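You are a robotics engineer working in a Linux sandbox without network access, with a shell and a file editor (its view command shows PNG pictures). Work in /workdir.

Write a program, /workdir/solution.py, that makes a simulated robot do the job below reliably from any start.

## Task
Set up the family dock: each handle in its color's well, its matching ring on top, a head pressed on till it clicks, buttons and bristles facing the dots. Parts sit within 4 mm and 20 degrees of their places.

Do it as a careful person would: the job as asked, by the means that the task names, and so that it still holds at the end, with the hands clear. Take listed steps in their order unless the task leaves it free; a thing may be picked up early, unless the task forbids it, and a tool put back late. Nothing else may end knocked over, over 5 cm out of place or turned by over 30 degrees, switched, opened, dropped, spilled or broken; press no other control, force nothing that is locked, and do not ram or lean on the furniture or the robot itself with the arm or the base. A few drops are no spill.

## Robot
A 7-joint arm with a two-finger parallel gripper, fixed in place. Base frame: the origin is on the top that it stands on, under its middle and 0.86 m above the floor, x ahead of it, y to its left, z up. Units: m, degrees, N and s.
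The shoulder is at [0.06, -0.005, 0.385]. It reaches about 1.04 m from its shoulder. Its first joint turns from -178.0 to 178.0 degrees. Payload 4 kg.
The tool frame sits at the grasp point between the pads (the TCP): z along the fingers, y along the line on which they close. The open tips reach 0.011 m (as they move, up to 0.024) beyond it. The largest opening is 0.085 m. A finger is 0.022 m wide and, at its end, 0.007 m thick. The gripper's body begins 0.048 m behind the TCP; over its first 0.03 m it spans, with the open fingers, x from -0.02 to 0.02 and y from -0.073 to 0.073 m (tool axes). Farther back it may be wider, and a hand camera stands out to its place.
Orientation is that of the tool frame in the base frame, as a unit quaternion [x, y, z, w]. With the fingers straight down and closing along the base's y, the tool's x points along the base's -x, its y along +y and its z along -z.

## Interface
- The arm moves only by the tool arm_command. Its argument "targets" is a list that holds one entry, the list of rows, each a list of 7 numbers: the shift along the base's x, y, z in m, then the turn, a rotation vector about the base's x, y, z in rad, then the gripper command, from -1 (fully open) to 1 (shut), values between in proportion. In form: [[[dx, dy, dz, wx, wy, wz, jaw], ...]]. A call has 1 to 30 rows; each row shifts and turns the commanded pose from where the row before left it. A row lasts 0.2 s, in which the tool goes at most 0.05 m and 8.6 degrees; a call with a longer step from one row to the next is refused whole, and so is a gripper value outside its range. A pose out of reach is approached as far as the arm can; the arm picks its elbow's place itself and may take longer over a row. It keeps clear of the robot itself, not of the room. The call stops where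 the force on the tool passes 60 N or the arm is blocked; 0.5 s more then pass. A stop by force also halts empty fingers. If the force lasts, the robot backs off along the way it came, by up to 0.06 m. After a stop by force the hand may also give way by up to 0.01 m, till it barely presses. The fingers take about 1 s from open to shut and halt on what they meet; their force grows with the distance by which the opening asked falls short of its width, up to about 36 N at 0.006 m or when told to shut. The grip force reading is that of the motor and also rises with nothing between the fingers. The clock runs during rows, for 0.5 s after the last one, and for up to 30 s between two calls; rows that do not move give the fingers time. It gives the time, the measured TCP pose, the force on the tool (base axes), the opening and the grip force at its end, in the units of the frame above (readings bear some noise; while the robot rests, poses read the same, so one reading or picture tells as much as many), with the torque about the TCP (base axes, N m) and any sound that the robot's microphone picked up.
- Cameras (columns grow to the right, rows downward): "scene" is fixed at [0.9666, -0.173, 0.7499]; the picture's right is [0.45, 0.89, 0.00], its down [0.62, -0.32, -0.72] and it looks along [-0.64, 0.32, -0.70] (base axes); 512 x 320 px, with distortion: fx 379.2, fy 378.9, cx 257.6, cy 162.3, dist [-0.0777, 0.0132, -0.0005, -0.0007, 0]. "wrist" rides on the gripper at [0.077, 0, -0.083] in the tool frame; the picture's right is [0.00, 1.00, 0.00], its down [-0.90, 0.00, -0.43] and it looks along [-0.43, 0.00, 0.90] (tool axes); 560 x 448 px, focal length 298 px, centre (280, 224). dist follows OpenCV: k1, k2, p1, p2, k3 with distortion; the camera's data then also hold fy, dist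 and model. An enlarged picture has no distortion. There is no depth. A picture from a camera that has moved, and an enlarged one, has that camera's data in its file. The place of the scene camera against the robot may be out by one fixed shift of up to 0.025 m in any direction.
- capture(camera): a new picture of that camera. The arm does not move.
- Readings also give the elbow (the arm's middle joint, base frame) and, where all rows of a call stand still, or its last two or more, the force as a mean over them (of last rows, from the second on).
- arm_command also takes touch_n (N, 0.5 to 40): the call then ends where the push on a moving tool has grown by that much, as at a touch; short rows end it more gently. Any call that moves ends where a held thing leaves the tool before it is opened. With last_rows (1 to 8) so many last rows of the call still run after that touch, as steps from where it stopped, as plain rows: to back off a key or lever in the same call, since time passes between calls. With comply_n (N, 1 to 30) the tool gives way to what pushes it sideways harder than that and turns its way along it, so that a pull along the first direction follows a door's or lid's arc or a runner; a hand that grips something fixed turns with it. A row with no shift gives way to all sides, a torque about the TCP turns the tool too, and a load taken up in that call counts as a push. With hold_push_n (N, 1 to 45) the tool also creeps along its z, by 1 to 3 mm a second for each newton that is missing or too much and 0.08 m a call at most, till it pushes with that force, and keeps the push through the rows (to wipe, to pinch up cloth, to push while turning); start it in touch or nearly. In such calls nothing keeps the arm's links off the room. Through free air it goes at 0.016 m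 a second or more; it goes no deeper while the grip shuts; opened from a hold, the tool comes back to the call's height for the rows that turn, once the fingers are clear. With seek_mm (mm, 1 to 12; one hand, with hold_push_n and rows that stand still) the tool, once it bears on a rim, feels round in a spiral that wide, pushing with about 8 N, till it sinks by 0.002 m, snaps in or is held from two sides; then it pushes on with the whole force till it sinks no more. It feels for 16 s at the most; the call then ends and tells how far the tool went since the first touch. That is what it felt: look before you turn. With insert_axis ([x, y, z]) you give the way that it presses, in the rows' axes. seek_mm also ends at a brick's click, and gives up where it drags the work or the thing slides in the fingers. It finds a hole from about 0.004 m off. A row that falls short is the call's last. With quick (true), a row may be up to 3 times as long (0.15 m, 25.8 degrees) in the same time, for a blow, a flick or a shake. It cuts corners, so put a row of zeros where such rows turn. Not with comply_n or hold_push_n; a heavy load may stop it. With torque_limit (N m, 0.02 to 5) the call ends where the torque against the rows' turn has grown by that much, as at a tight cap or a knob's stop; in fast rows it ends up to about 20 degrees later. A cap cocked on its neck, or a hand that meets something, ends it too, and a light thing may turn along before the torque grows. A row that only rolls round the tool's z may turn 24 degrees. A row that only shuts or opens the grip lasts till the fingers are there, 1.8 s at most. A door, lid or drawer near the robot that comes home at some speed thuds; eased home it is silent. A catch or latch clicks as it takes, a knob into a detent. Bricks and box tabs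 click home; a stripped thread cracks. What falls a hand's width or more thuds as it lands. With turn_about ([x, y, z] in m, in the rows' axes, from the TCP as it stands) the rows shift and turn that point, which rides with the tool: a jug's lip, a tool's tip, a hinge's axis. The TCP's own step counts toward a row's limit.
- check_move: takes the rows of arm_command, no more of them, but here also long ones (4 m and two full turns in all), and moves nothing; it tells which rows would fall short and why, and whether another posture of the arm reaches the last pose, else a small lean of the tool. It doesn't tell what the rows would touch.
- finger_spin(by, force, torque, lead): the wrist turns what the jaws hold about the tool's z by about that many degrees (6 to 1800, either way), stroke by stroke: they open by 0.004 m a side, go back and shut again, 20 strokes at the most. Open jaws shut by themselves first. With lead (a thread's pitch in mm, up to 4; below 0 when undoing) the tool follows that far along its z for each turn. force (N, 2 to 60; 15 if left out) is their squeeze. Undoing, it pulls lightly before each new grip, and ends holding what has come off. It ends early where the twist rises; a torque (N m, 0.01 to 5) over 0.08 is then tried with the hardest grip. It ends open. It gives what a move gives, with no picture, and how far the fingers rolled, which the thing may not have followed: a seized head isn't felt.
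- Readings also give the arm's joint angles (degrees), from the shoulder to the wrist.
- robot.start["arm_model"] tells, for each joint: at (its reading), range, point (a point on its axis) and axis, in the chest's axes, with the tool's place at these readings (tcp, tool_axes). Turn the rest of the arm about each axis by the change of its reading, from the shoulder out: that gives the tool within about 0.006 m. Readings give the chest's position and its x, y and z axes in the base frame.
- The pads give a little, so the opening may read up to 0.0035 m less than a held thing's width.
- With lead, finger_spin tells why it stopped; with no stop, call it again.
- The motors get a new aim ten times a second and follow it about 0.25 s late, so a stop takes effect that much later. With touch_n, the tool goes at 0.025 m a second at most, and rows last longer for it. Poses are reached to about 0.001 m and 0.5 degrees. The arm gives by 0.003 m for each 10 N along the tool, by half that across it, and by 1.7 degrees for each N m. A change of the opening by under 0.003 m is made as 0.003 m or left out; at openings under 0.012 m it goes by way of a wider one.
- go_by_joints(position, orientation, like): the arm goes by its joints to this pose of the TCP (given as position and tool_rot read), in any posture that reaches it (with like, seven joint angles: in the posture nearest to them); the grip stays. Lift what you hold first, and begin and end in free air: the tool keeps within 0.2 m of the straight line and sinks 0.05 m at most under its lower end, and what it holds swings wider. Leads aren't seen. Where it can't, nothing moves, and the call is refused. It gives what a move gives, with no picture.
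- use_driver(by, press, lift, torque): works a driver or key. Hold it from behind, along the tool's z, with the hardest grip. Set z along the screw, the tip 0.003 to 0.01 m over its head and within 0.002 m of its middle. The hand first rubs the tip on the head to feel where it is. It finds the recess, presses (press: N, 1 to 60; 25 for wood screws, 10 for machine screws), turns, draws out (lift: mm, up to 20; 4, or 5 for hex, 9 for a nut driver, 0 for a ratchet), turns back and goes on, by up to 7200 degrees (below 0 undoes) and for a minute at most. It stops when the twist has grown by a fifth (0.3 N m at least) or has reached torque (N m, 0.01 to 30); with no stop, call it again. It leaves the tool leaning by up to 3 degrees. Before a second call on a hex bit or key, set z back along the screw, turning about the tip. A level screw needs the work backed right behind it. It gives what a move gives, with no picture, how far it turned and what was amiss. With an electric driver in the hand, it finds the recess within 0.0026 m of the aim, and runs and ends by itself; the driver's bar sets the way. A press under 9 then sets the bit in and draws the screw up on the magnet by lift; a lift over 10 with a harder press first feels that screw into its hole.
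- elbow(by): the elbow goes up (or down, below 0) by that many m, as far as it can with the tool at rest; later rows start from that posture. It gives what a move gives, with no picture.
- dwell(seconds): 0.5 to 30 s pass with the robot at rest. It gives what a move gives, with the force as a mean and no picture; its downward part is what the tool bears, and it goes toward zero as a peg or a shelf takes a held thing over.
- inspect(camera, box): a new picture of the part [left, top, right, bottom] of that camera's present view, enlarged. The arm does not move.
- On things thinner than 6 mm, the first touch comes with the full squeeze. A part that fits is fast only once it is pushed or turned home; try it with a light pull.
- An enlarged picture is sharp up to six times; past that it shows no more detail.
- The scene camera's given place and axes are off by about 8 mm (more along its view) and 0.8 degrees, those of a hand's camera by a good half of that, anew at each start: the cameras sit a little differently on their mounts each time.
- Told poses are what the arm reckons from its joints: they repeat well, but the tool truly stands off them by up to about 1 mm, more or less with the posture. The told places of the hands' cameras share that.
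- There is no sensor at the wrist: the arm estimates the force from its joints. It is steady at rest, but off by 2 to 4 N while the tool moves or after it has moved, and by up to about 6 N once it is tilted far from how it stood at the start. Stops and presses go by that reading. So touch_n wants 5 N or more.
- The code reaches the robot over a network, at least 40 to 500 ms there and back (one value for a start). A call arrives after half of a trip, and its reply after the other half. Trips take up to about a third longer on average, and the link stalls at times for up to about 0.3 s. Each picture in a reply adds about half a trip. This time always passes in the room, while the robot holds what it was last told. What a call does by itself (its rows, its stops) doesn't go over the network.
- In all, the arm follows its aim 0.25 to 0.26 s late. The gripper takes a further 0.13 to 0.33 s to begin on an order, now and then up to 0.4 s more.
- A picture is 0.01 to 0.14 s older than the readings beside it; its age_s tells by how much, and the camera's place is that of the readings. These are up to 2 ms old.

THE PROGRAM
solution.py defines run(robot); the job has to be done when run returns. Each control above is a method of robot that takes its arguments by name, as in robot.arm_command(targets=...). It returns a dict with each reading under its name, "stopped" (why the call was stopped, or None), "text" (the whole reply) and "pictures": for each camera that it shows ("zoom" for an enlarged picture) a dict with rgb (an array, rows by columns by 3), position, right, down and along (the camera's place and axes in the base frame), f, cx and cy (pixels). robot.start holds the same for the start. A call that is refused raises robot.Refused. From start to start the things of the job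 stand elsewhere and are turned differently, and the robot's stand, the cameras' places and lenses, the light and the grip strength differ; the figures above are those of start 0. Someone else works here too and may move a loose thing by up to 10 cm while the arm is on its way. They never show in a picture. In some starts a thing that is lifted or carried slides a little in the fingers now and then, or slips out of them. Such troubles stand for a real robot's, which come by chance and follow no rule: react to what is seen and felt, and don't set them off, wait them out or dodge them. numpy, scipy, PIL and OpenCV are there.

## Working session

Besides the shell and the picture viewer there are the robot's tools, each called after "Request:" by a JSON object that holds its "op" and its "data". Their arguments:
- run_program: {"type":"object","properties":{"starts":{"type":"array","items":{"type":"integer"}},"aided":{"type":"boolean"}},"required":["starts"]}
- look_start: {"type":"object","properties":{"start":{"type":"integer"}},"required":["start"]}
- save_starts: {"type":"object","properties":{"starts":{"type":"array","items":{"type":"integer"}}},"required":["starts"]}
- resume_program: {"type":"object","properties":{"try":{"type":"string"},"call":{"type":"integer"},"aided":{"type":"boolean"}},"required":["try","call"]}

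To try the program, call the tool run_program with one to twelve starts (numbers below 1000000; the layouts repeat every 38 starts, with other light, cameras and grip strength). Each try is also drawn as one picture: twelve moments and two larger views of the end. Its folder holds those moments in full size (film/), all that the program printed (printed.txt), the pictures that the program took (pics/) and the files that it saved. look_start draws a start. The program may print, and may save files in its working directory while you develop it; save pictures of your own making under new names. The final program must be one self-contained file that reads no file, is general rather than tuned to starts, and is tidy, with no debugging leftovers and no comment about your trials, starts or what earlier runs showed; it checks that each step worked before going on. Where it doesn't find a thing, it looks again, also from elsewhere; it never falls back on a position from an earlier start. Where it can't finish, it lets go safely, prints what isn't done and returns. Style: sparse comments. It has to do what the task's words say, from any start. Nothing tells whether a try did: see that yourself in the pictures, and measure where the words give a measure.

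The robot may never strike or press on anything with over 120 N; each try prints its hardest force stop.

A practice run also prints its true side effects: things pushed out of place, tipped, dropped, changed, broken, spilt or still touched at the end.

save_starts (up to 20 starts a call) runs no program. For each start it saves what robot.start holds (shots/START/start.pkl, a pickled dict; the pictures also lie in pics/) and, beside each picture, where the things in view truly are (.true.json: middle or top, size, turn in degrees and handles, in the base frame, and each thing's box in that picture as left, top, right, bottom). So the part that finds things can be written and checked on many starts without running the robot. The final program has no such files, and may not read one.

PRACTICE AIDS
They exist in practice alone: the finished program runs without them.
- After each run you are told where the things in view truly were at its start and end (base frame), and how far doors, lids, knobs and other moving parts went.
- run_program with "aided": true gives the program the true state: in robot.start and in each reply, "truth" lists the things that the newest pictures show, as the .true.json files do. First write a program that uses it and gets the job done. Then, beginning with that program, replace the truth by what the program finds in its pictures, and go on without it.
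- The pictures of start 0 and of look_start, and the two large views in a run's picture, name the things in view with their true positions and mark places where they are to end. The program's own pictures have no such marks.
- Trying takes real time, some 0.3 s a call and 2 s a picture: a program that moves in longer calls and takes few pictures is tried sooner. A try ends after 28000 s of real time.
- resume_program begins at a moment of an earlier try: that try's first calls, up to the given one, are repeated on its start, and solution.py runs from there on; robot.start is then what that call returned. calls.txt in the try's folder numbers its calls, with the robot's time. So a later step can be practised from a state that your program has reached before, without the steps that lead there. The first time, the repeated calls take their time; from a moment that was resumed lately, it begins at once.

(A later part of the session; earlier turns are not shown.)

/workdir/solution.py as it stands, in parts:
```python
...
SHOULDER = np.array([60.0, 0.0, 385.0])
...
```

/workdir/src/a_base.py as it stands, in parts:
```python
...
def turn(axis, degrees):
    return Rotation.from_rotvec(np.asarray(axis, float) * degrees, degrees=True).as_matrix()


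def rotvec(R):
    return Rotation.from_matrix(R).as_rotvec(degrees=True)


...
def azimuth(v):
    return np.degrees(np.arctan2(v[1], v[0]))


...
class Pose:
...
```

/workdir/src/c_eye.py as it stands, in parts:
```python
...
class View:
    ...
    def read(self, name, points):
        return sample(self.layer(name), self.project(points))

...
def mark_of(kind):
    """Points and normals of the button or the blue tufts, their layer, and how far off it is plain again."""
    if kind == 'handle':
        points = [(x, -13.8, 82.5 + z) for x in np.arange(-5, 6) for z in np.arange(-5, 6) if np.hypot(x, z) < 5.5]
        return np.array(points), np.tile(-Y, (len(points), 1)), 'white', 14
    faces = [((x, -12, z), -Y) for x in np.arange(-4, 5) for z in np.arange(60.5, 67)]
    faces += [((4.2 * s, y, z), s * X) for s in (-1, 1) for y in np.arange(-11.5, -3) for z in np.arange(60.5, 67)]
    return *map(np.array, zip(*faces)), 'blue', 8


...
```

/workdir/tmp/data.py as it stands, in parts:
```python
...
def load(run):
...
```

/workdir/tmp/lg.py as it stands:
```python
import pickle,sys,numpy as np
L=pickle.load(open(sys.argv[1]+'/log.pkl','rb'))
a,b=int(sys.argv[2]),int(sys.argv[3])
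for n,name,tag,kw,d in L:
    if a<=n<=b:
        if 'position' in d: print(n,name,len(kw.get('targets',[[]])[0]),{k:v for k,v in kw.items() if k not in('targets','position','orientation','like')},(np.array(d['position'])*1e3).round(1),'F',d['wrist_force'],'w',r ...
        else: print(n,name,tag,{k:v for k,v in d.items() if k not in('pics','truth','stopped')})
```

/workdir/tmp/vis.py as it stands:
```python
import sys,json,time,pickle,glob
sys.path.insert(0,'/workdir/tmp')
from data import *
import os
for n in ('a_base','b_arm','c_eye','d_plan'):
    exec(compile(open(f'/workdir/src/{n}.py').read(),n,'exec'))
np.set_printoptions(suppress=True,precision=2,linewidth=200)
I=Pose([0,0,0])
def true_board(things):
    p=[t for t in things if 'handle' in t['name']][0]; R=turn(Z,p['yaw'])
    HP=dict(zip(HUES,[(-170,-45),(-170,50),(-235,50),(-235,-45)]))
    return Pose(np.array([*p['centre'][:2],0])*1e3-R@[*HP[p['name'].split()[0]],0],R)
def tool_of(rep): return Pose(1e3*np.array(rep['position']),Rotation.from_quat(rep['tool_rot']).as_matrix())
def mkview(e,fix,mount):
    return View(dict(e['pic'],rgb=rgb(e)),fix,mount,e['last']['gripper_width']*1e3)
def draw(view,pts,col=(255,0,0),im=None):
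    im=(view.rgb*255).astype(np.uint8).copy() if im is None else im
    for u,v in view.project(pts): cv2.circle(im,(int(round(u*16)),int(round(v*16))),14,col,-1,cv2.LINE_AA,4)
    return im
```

```bash
cd /workdir && sed -i 's/(x, -13.8, 82.5 + z)/(x, -13.0, 82.5 + z)/' src/c_eye.py; grep -h "^held.*handle" runs/013_start*/log.txt | cut -c1-60 | awk '{print $7,$8,$9,$10,$11}' | tr '\n' ';' ; echo; grep -h -E "^(entry|press|seek)" runs/013_start{0,9,15,26}/log.txt | cut -c1-200; python3 tmp/lg.py runs/013_start9 210 240 | cut -c1-230; python3 - <<'E'
import pickle
d=pickle.load(open('/workdir/shots/0/start.pkl','rb'))
print([ (j['at'],j['range']) for j in d['arm_model']['joints']] if 'joints' in d['arm_model'] else d['arm_model'])
for s in range(0,38,3):
    d=pickle.load(open(f'/workdir/shots/{s}/start.pkl','rb')); print(s,d['position'],d['tool_rot'],d['joint angles'])
E
```

```text
0.4 39.8] brd [-84. 41.;-0.3 41.7] brd [-28. 40.;0.4 40.3] brd [ 27.;5. 0.3 40.7] brd [;0.5 0.2 42.5] brd [-82.3;0.1 41.2] brd [-84. 40.;0.8 0.1 41.3] brd [-28.;-0.3 41.8] brd [ 28.;-0.5 40.8] brd [ 84.;0.6 0.4 40.1] brd [-84.;0.4 41.7] brd [-29. 41.;0.1 41.2] brd [ 28.;-0.1 41.3] brd [ 83.;0.3 40.1] brd [-85. 40.;0.1 -0.1 41.2] brd [-28.;1. 0.2 41.4] brd [;0.2 41. ] brd [;-0.1 41.1] brd [-29. 40.;0.1 41.5] brd [ 28.;0.4 40.2] brd [ 83.;-0.4 42. ] brd [-83.;0.1 -0.8 41.3] brd [-27.9;0.2 41.3] brd [ 26.6;-0.2 42.1] brd [ 83.1;
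entry [ 1.   0.5 18.2] [ 0.  -0.8 -0.6]
seek [ 2.1 -0.3 18.2] time_s: 303.7 | position: [0.5656, 0.2349, 0.1968] | tool_rot: [0.922, -0.388, -0.003, 0.003] | wrist_force: [-0.3, -0.6, 8.1] | mean force: [-0.61, -0.22, 7.42] | torque: [0.04,
press 18.2:14 18.2:18 18.2:22 18.1:26 18.3:30 17.9:35 17.9:39 16.6:41 -1.7:19 -1.6:25 -2.0:28 -2.1:31 -2.1:35 -2.2:39 -2.3:44 -2.6:47  F [-0.5 -2.  45.7] off [ 1.6  0.2 -2.6]
entry [-0.3  0.7 13.8] [-1.2  0.4  3.2]
press 12.6:7 7.8:5 7.2:9 6.1:12 5.7:15 4.9:19 0.7:17 snap F [-0.2 -0.3 16.3] off [-0.1  0.5  0.7]
entry [ 0.8 -0.3 18.2] [-0.2 -0.7  1.8]
seek [ 3.  -0.2 18.2] time_s: 385.7 | position: [0.4553, 0.2348, 0.193] | tool_rot: [0.927, -0.374, 0.0, 0.001] | wrist_force: [-0.7, -1.4, 6.9] | mean force: [-0.32, -1.14, 7.89] | torque: [0.12, 0.0
press 18.1:12 18.2:16 18.2:22 18.2:27 17.8:33 17.9:38 17.6:44  F [-1.6 -3.  44.2] off [ 0.8  0.2 17.6]
entry [ 0.2  0.3 14.1] [ 0.1 -0.8  2.1]
press 12.8:4 8.5:2 6.5:6 5.8:9 4.9:14 0.4:11 snap F [-0.7 -0.5 11.4] off [ 0.4 -0.1  0.4]
entry [-0.3 -0.4 13.9] [-3.   0.8  2.9]
press 13.2:6 11.7:9 6.4:5 6.4:9 5.9:11 5.0:15 4.7:18 0.4:17 snap F [-1.9 -0.5 17. ] off [0.1 0.9 0.4]
entry [-0.   0.7 14. ] [-0.8  0.4  3.6]
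press 13.2:6 12.4:10 11.6:12 6.0:8 5.9:13 5.7:17 5.4:19 4.8:24 4.2:29 0.1:25 snap F [-1.2  0.6 24.8] off [-0.1  0.5  0.1]
entry [ 0.7  0.5 14. ] [-2.2  1.   3. ]
press 13.0:5 8.3:3 6.8:6 6.1:9 5.6:13 0.9:10 snap F [-0.8  1.8 10.8] off [ 0.1 -0.2  0.9]
entry [ 0.5  0.2 14.1] [-2.3  0.9  1.8]
press 12.5:5 8.9:3 7.0:4 6.0:10 5.2:14 4.3:18 -0.1:15 snap F [-1.5  0.2 15.6] off [ 0.2 -0.  -0.1]
entry [ 0.2 -0.1 14. ] [1.2 1.4 1.9]
press 13.2:5 12.2:6 6.7:4 6.6:8 6.1:12 5.3:15 4.6:18 4.3:22 -0.1:19 snap F [-1.2  0.8 19.1] off [ 0.   0.3 -0.1]
entry [-0.1  0.  14.1] [-0.4 -0.2  3.6]
press 13.6:6 12.8:8 11.8:10 5.9:5 5.9:10 5.8:14 5.6:18 5.3:22 4.7:25 4.5:28 -0.4:27 snap F [ 0.2 -0.6 28. ] off [-0.4  0.5 -0.4]
entry [ 0.  -0.4 14.6] [ 0.6 -0.8  1.6]
press 13.6:4 12.8:7 11.9:11 6.6:6 6.4:10 6.0:14 5.2:18 4.7:22 -0.3:19 snap F [ 0.2  1.  20.7] off [-0.4  0.1 -0.3]
entry [-0.3  0.1 15. ] [ 0.9 -0.3  2.5]
press 13.5:2 12.4:6 7.5:1 6.7:5 5.6:11 4.8:14 0.5:12 snap F [ 1.  -2.3 14.6] off [-0.3  0.5  0.5]
entry [ 0.6  0.5 13.9] [0.1 1.7 5. ]
press 13.3:7 12.7:9 11.9:11 5.5:8 5.9:12 5.8:15 5.8:18 4.8:22 4.7:26 4.3:28 -1.1:26 snap F [ 0.2  0.1 27.1] off [-0.4 -0.  -1.1]
entry [ 0.7  0.7 14. ] [0.  0.3 1.8]
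press 13.3:4 12.0:6 7.0:4 6.4:8 5.5:11 4.8:14 0.5:12 snap F [ 0.6 -0.1 12.2] off [0.2 0.1 0.5]
entry [ 0.5 -0.4 14.5] [-1.5 -1.1  2.7]
press 13.3:4 9.2:4 7.3:6 6.3:6 5.5:12 4.6:16 0.5:14 snap F [ 1.5 -2.4 15.1] off [-0.1 -0.3  0.5]
entry [ 0.4 -0.2 14.8] [-0.2 -1.2  1.7]
press 13.6:4 12.4:8 8.0:5 7.4:7 5.7:12 5.1:17 0.6:14 snap F [ 0.5  0.7 14.6] off [-0.  -0.1  0.6]
210 inspect placed purple ring {'4.48 times; it has an f, cx and cy of its own': ''}
211 check_move placed purple ring {'every row is in reach': ''}
212 arm_command 11 {} [367.7 550.6 117.3] F [-1.0, 0.3, 1.4] w 28.8 q [ 58  60  -7  62   7  58 -65] None {}
213 inspect hover white head {'2.93 times; it has an f, cx and cy of its own': ''}
214 arm_command 2 {} [368.8 551.1  93.5] F [-1.0, 0.5, -1.1] w 28.8 q [ 58  63  -6  62   7  56 -64] None {}
215 arm_command 6 {'touch_n': 10} [368.8 551.5  43.2] F [-2.0, 0.1, 0.7] w 28.8 q [ 58  67  -6  62   7  51 -64] None {}
216 arm_command 1 {} [368.7 551.5  43.2] F [-2.0, 0.0, 0.8] w 16.4 q [ 58  67  -6  62   7  51 -64] None {}
217 arm_command 3 {} [368.6 550.7  75.6] F [-1.2, 0.8, -1.1] w 16.4 q [ 58  64  -6  62   6  54 -64] None {}
218 check_move hover white head {'every row is in reach': ''}
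219 arm_command 12 {} [232.  564.5 242. ] F [-0.7, 0.7, -0.2] w 16.4 q [ 69  46  -7  68   6  66 -77] None {}
220 inspect held white head {'1.97 times; it has an f, cx and cy of its own': ''}
221 inspect target white head {'3.22 times; it has an f, cx and cy of its own': ''}
222 arm_command 3 {} [232.8 565.4 201.4] F [-2.4, 1.3, -0.1] w 16.4 q [ 69  49  -7  70   6  61 -77] None {}
223 arm_command 2 {} [233.4 566.7 200. ] F [-2.9, 0.9, 0.7] w 16.4 q [ 69  49  -7  70   6  61 -77] None {}
224 arm_command 2 {} [232.3 566.4 201.4] F [-2.7, 1.0, -0.1] w 16.4 q [ 69  49  -7  70   6  61 -77] None {}
225 arm_command 4 {'touch_n': 6} [232.8 565.7 192.6] F [-3.0, 0.8, 2.9] w 16.4 q [ 69  50  -7  70   6  60 -77] None {}
226 arm_command 1 {} [232.9 566.1 191.9] F [-3.0, 0.3, 5.5] w 16.4 q [ 69  50  -7  70   6  60 -77] None {}
227 arm_command 1 {} [233.3 567.1 190.4] F [-3.3, -0.2, 8.7] w 16.4 q [ 69  50  -7  70   6  60 -77] None {}
228 arm_command 1 {} [233.  565.7 185.1] F [-2.5, 1.5, 5.3] w 16.4 q [ 69  50  -7  71   6  59 -77] None {}
229 arm_command 1 {} [232.8 565.8 185.1] F [-2.4, 1.2, 8.8] w 16.4 q [ 69  50  -7  71   6  59 -77] None {}
230 arm_command 1 {} [233.5 566.7 184.6] F [-2.4, -0.3, 11.0] w 16.4 q [ 69  50  -7  71   6  59 -77] None {}
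231 arm_command 1 {} [233.4 566.7 183.7] F [-2.2, 0.0, 14.6] w 16.4 q [ 69  50  -7  72   6  58 -77] None {}
232 arm_command 1 {} [233.6 567.4 183.4] F [-2.4, -0.8, 18.0] w 16.4 q [ 69  50  -7  72   6  58 -77] None {}
233 arm_command 1 {} [233.2 567.  179.1] F [-1.9, -0.5, 17.0] w 16.4 q [ 69  50  -7  72   6  57 -77] None {'heard': 'snap'}
234 arm_command 1 {} [232.8 565.6 180.6] F [-2.0, 0.1, -0.7] w 16.4 q [ 70  51  -7  71   6  59 -77] None {}
235 arm_command 1 {} [232.8 565.5 180.5] F [-1.7, 0.2, 0.3] w 30.0 q [ 70  51  -7  71   6  59 -77] None {}
236 arm_command 4 {} [232.7 565.9 261.2] F [-0.7, 1.0, -1.0] w 30.0 q [ 69  45  -9  66   6  69 -77] None {}
237 inspect placed white head {'2.62 times; it has an f, cx and cy of its own': ''}
238 check_move placed white head {'every row is in reach': ''}
239 arm_command 13 {} [414.2 596.8 118.3] F [-1.7, 0.5, 0.6] w 30.0 q [ 57  70  -6  38   6  72 -62] None {}
240 inspect hover white head {'2.95 times; it has an f, cx and cy of its own': ''}
{'at': [0.31, 34.42, 38.69, 81.39, -21.87, 71.73, -139.63], 'range': [[-175.0, 175.0], [-126.0, 126.0], [-175.0, 175.0], [2.0, 145.0], [-175.0, 175.0], [-117.0, 117.0], [-175.0, 175.0]], 'point': [[0.06, 0.0, -0.1283], [0.06, -0.0054, 0.0], [0.179, -0.0111, 0.1736], [0.3012, -0.0055, 0.3449], [0.4555, -0.1285, 0.2774], [0.5323, -0.1934, 0.2443], [0.5326, -0.1933, 0.0769]], 'axis': [[0.0, 0.0, 1.0], [-0.0054, 1.0, 0.0], [-0.5653, -0.0031, -0.8249], [0.5114, 0.7833, -0.3534], [-0.7246, 0.6142, 0.3127], [0.6467, 0.7627, 0.0005], [-0.001, 0.0002, 1.0]], 'slides': [False, False, False, False, False, False, False], 'tcp': [0.5327, -0.1934, -0.0652], 'tool_axes': [[-1.0, -0.0012, -0.001], [-0.0012, 1.0, -0.0002], [0.001, -0.0002, -1.0]]}
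0 [0.5328, -0.1929, 0.3197] [-0.001, 1.0, 0.0, 0.001] [0.3, 34.4, 38.7, 81.4, -21.9, 71.7, -139.6]
3 [0.5429, 0.0311, 0.3005] [-0.001, 1.0, 0.001, 0.002] [-29.2, 41.5, -58.0, 86.9, 36.3, 71.8, 146.2]
6 [0.2867, 0.3111, 0.3309] [-0.001, 1.0, 0.0, 0.0] [49.0, 15.3, -5.9, 103.4, 1.7, 61.4, 124.5]
9 [-0.0025, 0.4545, 0.3182] [0.0, 1.0, -0.001, 0.0] [93.1, 25.2, -6.8, 91.1, 3.3, 63.9, 79.3]
12 [-0.0388, 0.4721, 0.3616] [0.0, 1.0, 0.0, 0.0] [98.7, 25.8, -4.7, 81.5, 2.1, 72.8, 76.5]
15 [0.4858, -0.2433, 0.3431] [0.0, 1.0, 0.0, 0.0] [-14.1, 28.4, 25.1, 82.8, -12.3, 71.5, -139.5]
18 [-0.1165, 0.4451, 0.3155] [0.0, 1.0, 0.0, 0.0] [97.1, 29.5, -22.5, 87.1, 11.9, 65.8, 58.2]
21 [0.5498, -0.18, 0.286] [-0.001, 1.0, 0.0, 0.0] [2.1, 38.1, 39.1, 82.2, -24.7, 68.4, -139.8]
24 [0.4603, 0.0039, 0.3593] [0.0, 1.0, 0.0, 0.001] [-47.8, 37.4, -80.6, 96.1, 37.7, 79.3, 141.5]
27 [0.1446, 0.4841, 0.3166] [0.0, 1.0, 0.001, 0.001] [76.3, 29.1, -5.7, 84.9, 3.1, 66.0, 97.5]
30 [-0.0019, 0.4597, 0.3068] [0.0, 1.0, 0.0, 0.0] [93.1, 26.4, -6.5, 91.4, 3.3, 62.4, 79.6]
33 [-0.0945, -0.4196, 0.274] [0.0, 1.0, 0.0, 0.0] [-105.7, 26.4, 6.8, 98.1, -3.6, 55.6, -66.2]
36 [0.3105, 0.4214, 0.3286] [0.0, 1.0, 0.0, 0.0] [54.8, 28.5, -6.8, 83.7, 3.5, 68.0, 118.0]
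```

```bash
cd /workdir && cat > tmp/t13.py <<'E'
exec(open('/workdir/tmp/vis.py').read())
rows=[]
for run in ['runs/013_start9','runs/013_start26','runs/013_start15']:
    L=pickle.load(open(run+'/log.pkl','rb')); aim=None; prev=None
    for n,name,tag,kw,d in L:
        if 'position' not in d: continue
        p=tool_of(d)
        if name!='arm_command' or d['stopped'] or 'hold_push_n' in kw or any('as far' in k for k in d):
            if name in('go_by_joints',): aim=p
            elif name=='arm_command': aim=None
            prev=p; continue
        T=np.array(kw['targets'][0]); 
        if aim is None: aim=prev; fresh=True
        for r in T: aim=Pose(aim.p+r[:3]*1e3,Rotation.from_rotvec(r[3:6]).as_matrix()@aim.R)
        R=turn(Z,azimuth(p.p-SHOULDER))
        if run.endswith('t9') and n<100: print(n,len(T),'touch' in str(kw),'step',(T[:,:3].sum(0)*1e3)@R,'err',(p.p-aim.p)@R,'rot',rotvec(p.R@aim.R.T)@R,'F',np.array(d['wrist_force'])@R)
        prev=p
E
python3 tmp/t13.py
```

```text
1 1 False step [0. 0. 0.] err [ 0.   0.  -0.1] rot [0. 0. 0.] F [0. 0. 0.]
4 6 False step [0.01 0.01 0.04] err [-0.11  0.08 -0.04] rot [-0.22 -0.09 -0.08] F [0.56 1.12 0.5 ]
7 10 False step [147.72 -84.13   0.  ] err [-0.3  -0.5  -0.24] rot [-0.19 -0.14 -0.08] F [-1.19  0.92  0.2 ]
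10 10 False step [156.72 -71.39   0.  ] err [-0.18  0.22  0.16] rot [-0.17 -0.16 -0.08] F [-1.54  2.06  0.5 ]
13 11 False step [-154.52   75.79 -110.99] err [-0.33 -0.13  0.14] rot [-0.24 -0.09 -0.03] F [1.27 1.32 0.9 ]
16 16 False step [25.91 31.02 54.4 ] err [-0.22  0.32 -0.76] rot [ 0.26 -0.17  0.14] F [ 0.51  0.02 -0.4 ]
19 17 False step [ 37.71  17.28 -54.4 ] err [ 0.68  0.12 -0.36] rot [ 0.04 -0.16 -0.06] F [0.1  0.53 0.7 ]
22 18 False step [-43.4   14.81  53.01] err [ 0.27 -0.14 -0.16] rot [ 0.08  0.23 -0.16] F [0.1  0.02 0.9 ]
25 30 False step [ -29.33 -115.46  -13.2 ] err [ 0.36 -0.24 -0.86] rot [ 0.04 -0.26 -0.19] F [0.4 1.9 0.6]
26 5 False step [-2.98 -7.63 -0.94] err [ 0.5   0.15 -0.92] rot [-0.16 -0.31 -0.02] F [-0.2  2.2  1.1]
29 13 False step [-125.39  116.77  -52.99] err [-0.15  0.28 -0.83] rot [ 0.02 -0.11  0.  ] F [-0.01  0.71  1.1 ]
31 2 False step [  0.  -0. -25.] err [-0.07 -0.21 -1.33] rot [ 0.02 -0.11  0.  ] F [0.61 1.21 1.8 ]
32 6 True step [  0.   0. -50.] err [ 0.39  0.06 -0.73] rot [ 0.   -0.    0.11] F [-0.21  0.67  2.  ]
33 1 False step [0. 0. 0.] err [ 0.39  0.06 -0.53] rot [ 0.02 -0.11  0.  ] F [-0.1   0.59  2.1 ]
34 3 False step [ 0.  0. 32.] err [-0.3  -0.05 -0.93] rot [ 0. -0.  0.] F [ 0.56  0.9  -2.4 ]
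36 14 False step [120.52  13.87  44.47] err [ 0.02 -0.29 -0.6 ] rot [-0.09 -0.24  0.11] F [ 0.6   0.88 -0.5 ]
39 3 False step [  0.   0. -41.] err [ 0.33  0.45 -1.  ] rot [-0.09 -0.24  0.11] F [ 0.13  1.43 -1.  ]
40 2 False step [-0.33 -0.45  1.  ] err [ 0.4   0.57 -0.2 ] rot [-0.1  -0.13  0.11] F [ 0.47  1.97 -1.7 ]
42 1 False step [0. 0. 0.] err [-0.1  -0.01  0.  ] rot [0. 0. 0.] F [0.92 1.52 1.8 ]
43 4 False step [ 0.  0. 80.] err [-0.54  0.34  0.5 ] rot [-0.09 -0.24 -0.11] F [ 1.44 -0.23 -0.4 ]
46 8 False step [-51.41  70.28 -16.37] err [-0.17  0.03 -0.03] rot [ 0. -0. -0.] F [-0.03  1.9   0.8 ]
48 2 False step [ -0.18  -0.17 -25.  ] err [ 0.11  0.3  -0.13] rot [ 0. -0. -0.] F [-0.13  1.81  1.1 ]
49 6 True step [  0.   0. -50.] err [0.11 0.2  0.17] rot [ 0.    0.11 -0.  ] F [0.18 2.29 1.3 ]
50 1 False step [0. 0. 0.] err [ 0.    0.1  -0.03] rot [ 0.    0.11 -0.  ] F [0.18 2.19 1.4 ]
51 3 False step [ 0.  0. 32.] err [0.3  0.09 0.07] rot [ 0. -0. -0.] F [ 0.13  0.7  -2.7 ]
53 14 False step [112.   -87.71  44.97] err [-0.37  0.24  0.2 ] rot [ 0.02 -0.11 -0.  ] F [ 1.49  1.81 -1.4 ]
56 3 False step [  0.   0. -41.] err [-0.05  0.2   0.1 ] rot [ 0.02 -0.11 -0.  ] F [ 0.46  0.8  -0.2 ]
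59 1 False step [0. 0. 0.] err [ 0.   0.  -0.1] rot [0. 0. 0.] F [0.85 0.88 0.8 ]
60 4 False step [ 0.  0. 80.] err [-0.8  -0.05  0.3 ] rot [ 0.02 -0.11  0.  ] F [-0.35  0.75  0.1 ]
63 11 False step [-111.65  175.05  -18.77] err [-1.12  0.06 -0.23] rot [ 0.02  0.11 -0.  ] F [0.29 1.07 1.  ]
65 2 False step [ -0.23  -0.1  -25.  ] err [-0.54  0.4  -0.03] rot [ 0.02  0.11 -0.  ] F [-0.36  0.27  0.8 ]
66 2 False step [ 0.54 -0.4   0.03] err [-0.2   0.03 -0.36] rot [ 0.02  0.11 -0.  ] F [-0.51  0.59  0.3 ]
67 2 False step [-0.34  0.36  0.33] err [-0.51 -0.01 -0.19] rot [ 0.02  0.11 -0.  ] F [0.22 0.67 0.1 ]
68 6 True step [  0.     0.   -50.36] err [-0.97  0.27  0.07] rot [ 0.02  0.11 -0.  ] F [1.5  0.45 1.6 ]
69 1 False step [0. 0. 0.] err [-0.95  0.37 -0.13] rot [ 0.02  0.11 -0.  ] F [1.44 0.66 1.5 ]
70 3 False step [ 0.  0. 32.] err [-0.9   0.67  0.17] rot [0.02 0.11 0.11] F [-0.06  0.82 -3.1 ]
72 18 False step [ 219.8  -143.34   44.87] err [-0.26  0.56  0.3 ] rot [ 0.03 -0.11 -0.11] F [-0.    1.24 -0.7 ]
75 3 False step [  0.   0. -41.] err [-0.91 -0.54  0.4 ] rot [ 0.03 -0.11 -0.11] F [-0.22  1.7  -0.6 ]
76 2 False step [ 0.91  0.54 -0.4 ] err [-0.8 -0.2  0.1] rot [ 0.03 -0.11 -0.11] F [-0.8   1.55 -0.3 ]
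78 1 False step [0. 0. 0.] err [-0.1  -0.02  0.  ] rot [-0.08 -0.14  0.  ] F [0.09 1.67 0.7 ]
79 4 False step [ 0.  0. 80.] err [-1.02 -0.05  0.7 ] rot [-0.08 -0.14  0.  ] F [-0.75  0.94 -1.7 ]
82 13 False step [-249.46  119.29  -14.57] err [-1.44  0.2   0.77] rot [-0.   -0.   -0.11] F [0.89 0.62 0.6 ]
84 2 False step [ -0.04   0.04 -25.  ] err [-0.7   0.18  0.67] rot [-0.   -0.   -0.11] F [0.09 0.6  0.  ]
85 2 False step [ 0.7  -0.18 -0.67] err [-1.61  0.26  0.34] rot [-0.   -0.   -0.11] F [0.38 0.81 0.  ]
86 2 False step [ 0.9  -0.08  0.33] err [-0.62  0.69  0.71] rot [-0.   -0.   -0.11] F [-0.12  1.   -0.9 ]
87 5 True step [  0.     0.   -49.66] err [-1.09 -0.23  0.97] rot [-0. -0. -0.] F [0.95 1.73 0.8 ]
88 1 False step [0. 0. 0.] err [-1.49 -0.34  0.77] rot [-0.11 -0.   -0.  ] F [0.76 1.52 0.6 ]
89 3 False step [ 0.  0. 32.] err [-1.1  -0.03  0.57] rot [-0.    0.11 -0.11] F [ 0.68  0.92 -2.7 ]
91 19 False step [320.29 -75.34  45.77] err [-1.11  0.18  0.2 ] rot [ 0.   -0.   -0.11] F [ 0.3   1.76 -1.4 ]
94 3 False step [  0.   0. -41.] err [-1.49  0.07  0.6 ] rot [-0. -0.  0.] F [ 0.6   1.44 -0.9 ]
95 2 False step [ 1.49 -0.07 -0.6 ] err [-1.5   0.06  0.7 ] rot [ 0.   -0.   -0.11] F [ 0.13  1.29 -1.2 ]
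97 1 False step [0. 0. 0.] err [0. 0. 0.] rot [0. 0. 0.] F [0.49 1.82 0.  ]
98 4 False step [ 0.  0. 80.] err [-0.76  0.08  0.7 ] rot [-0.01 -0.36  0.  ] F [ 0.49  2.14 -2.  ]
```

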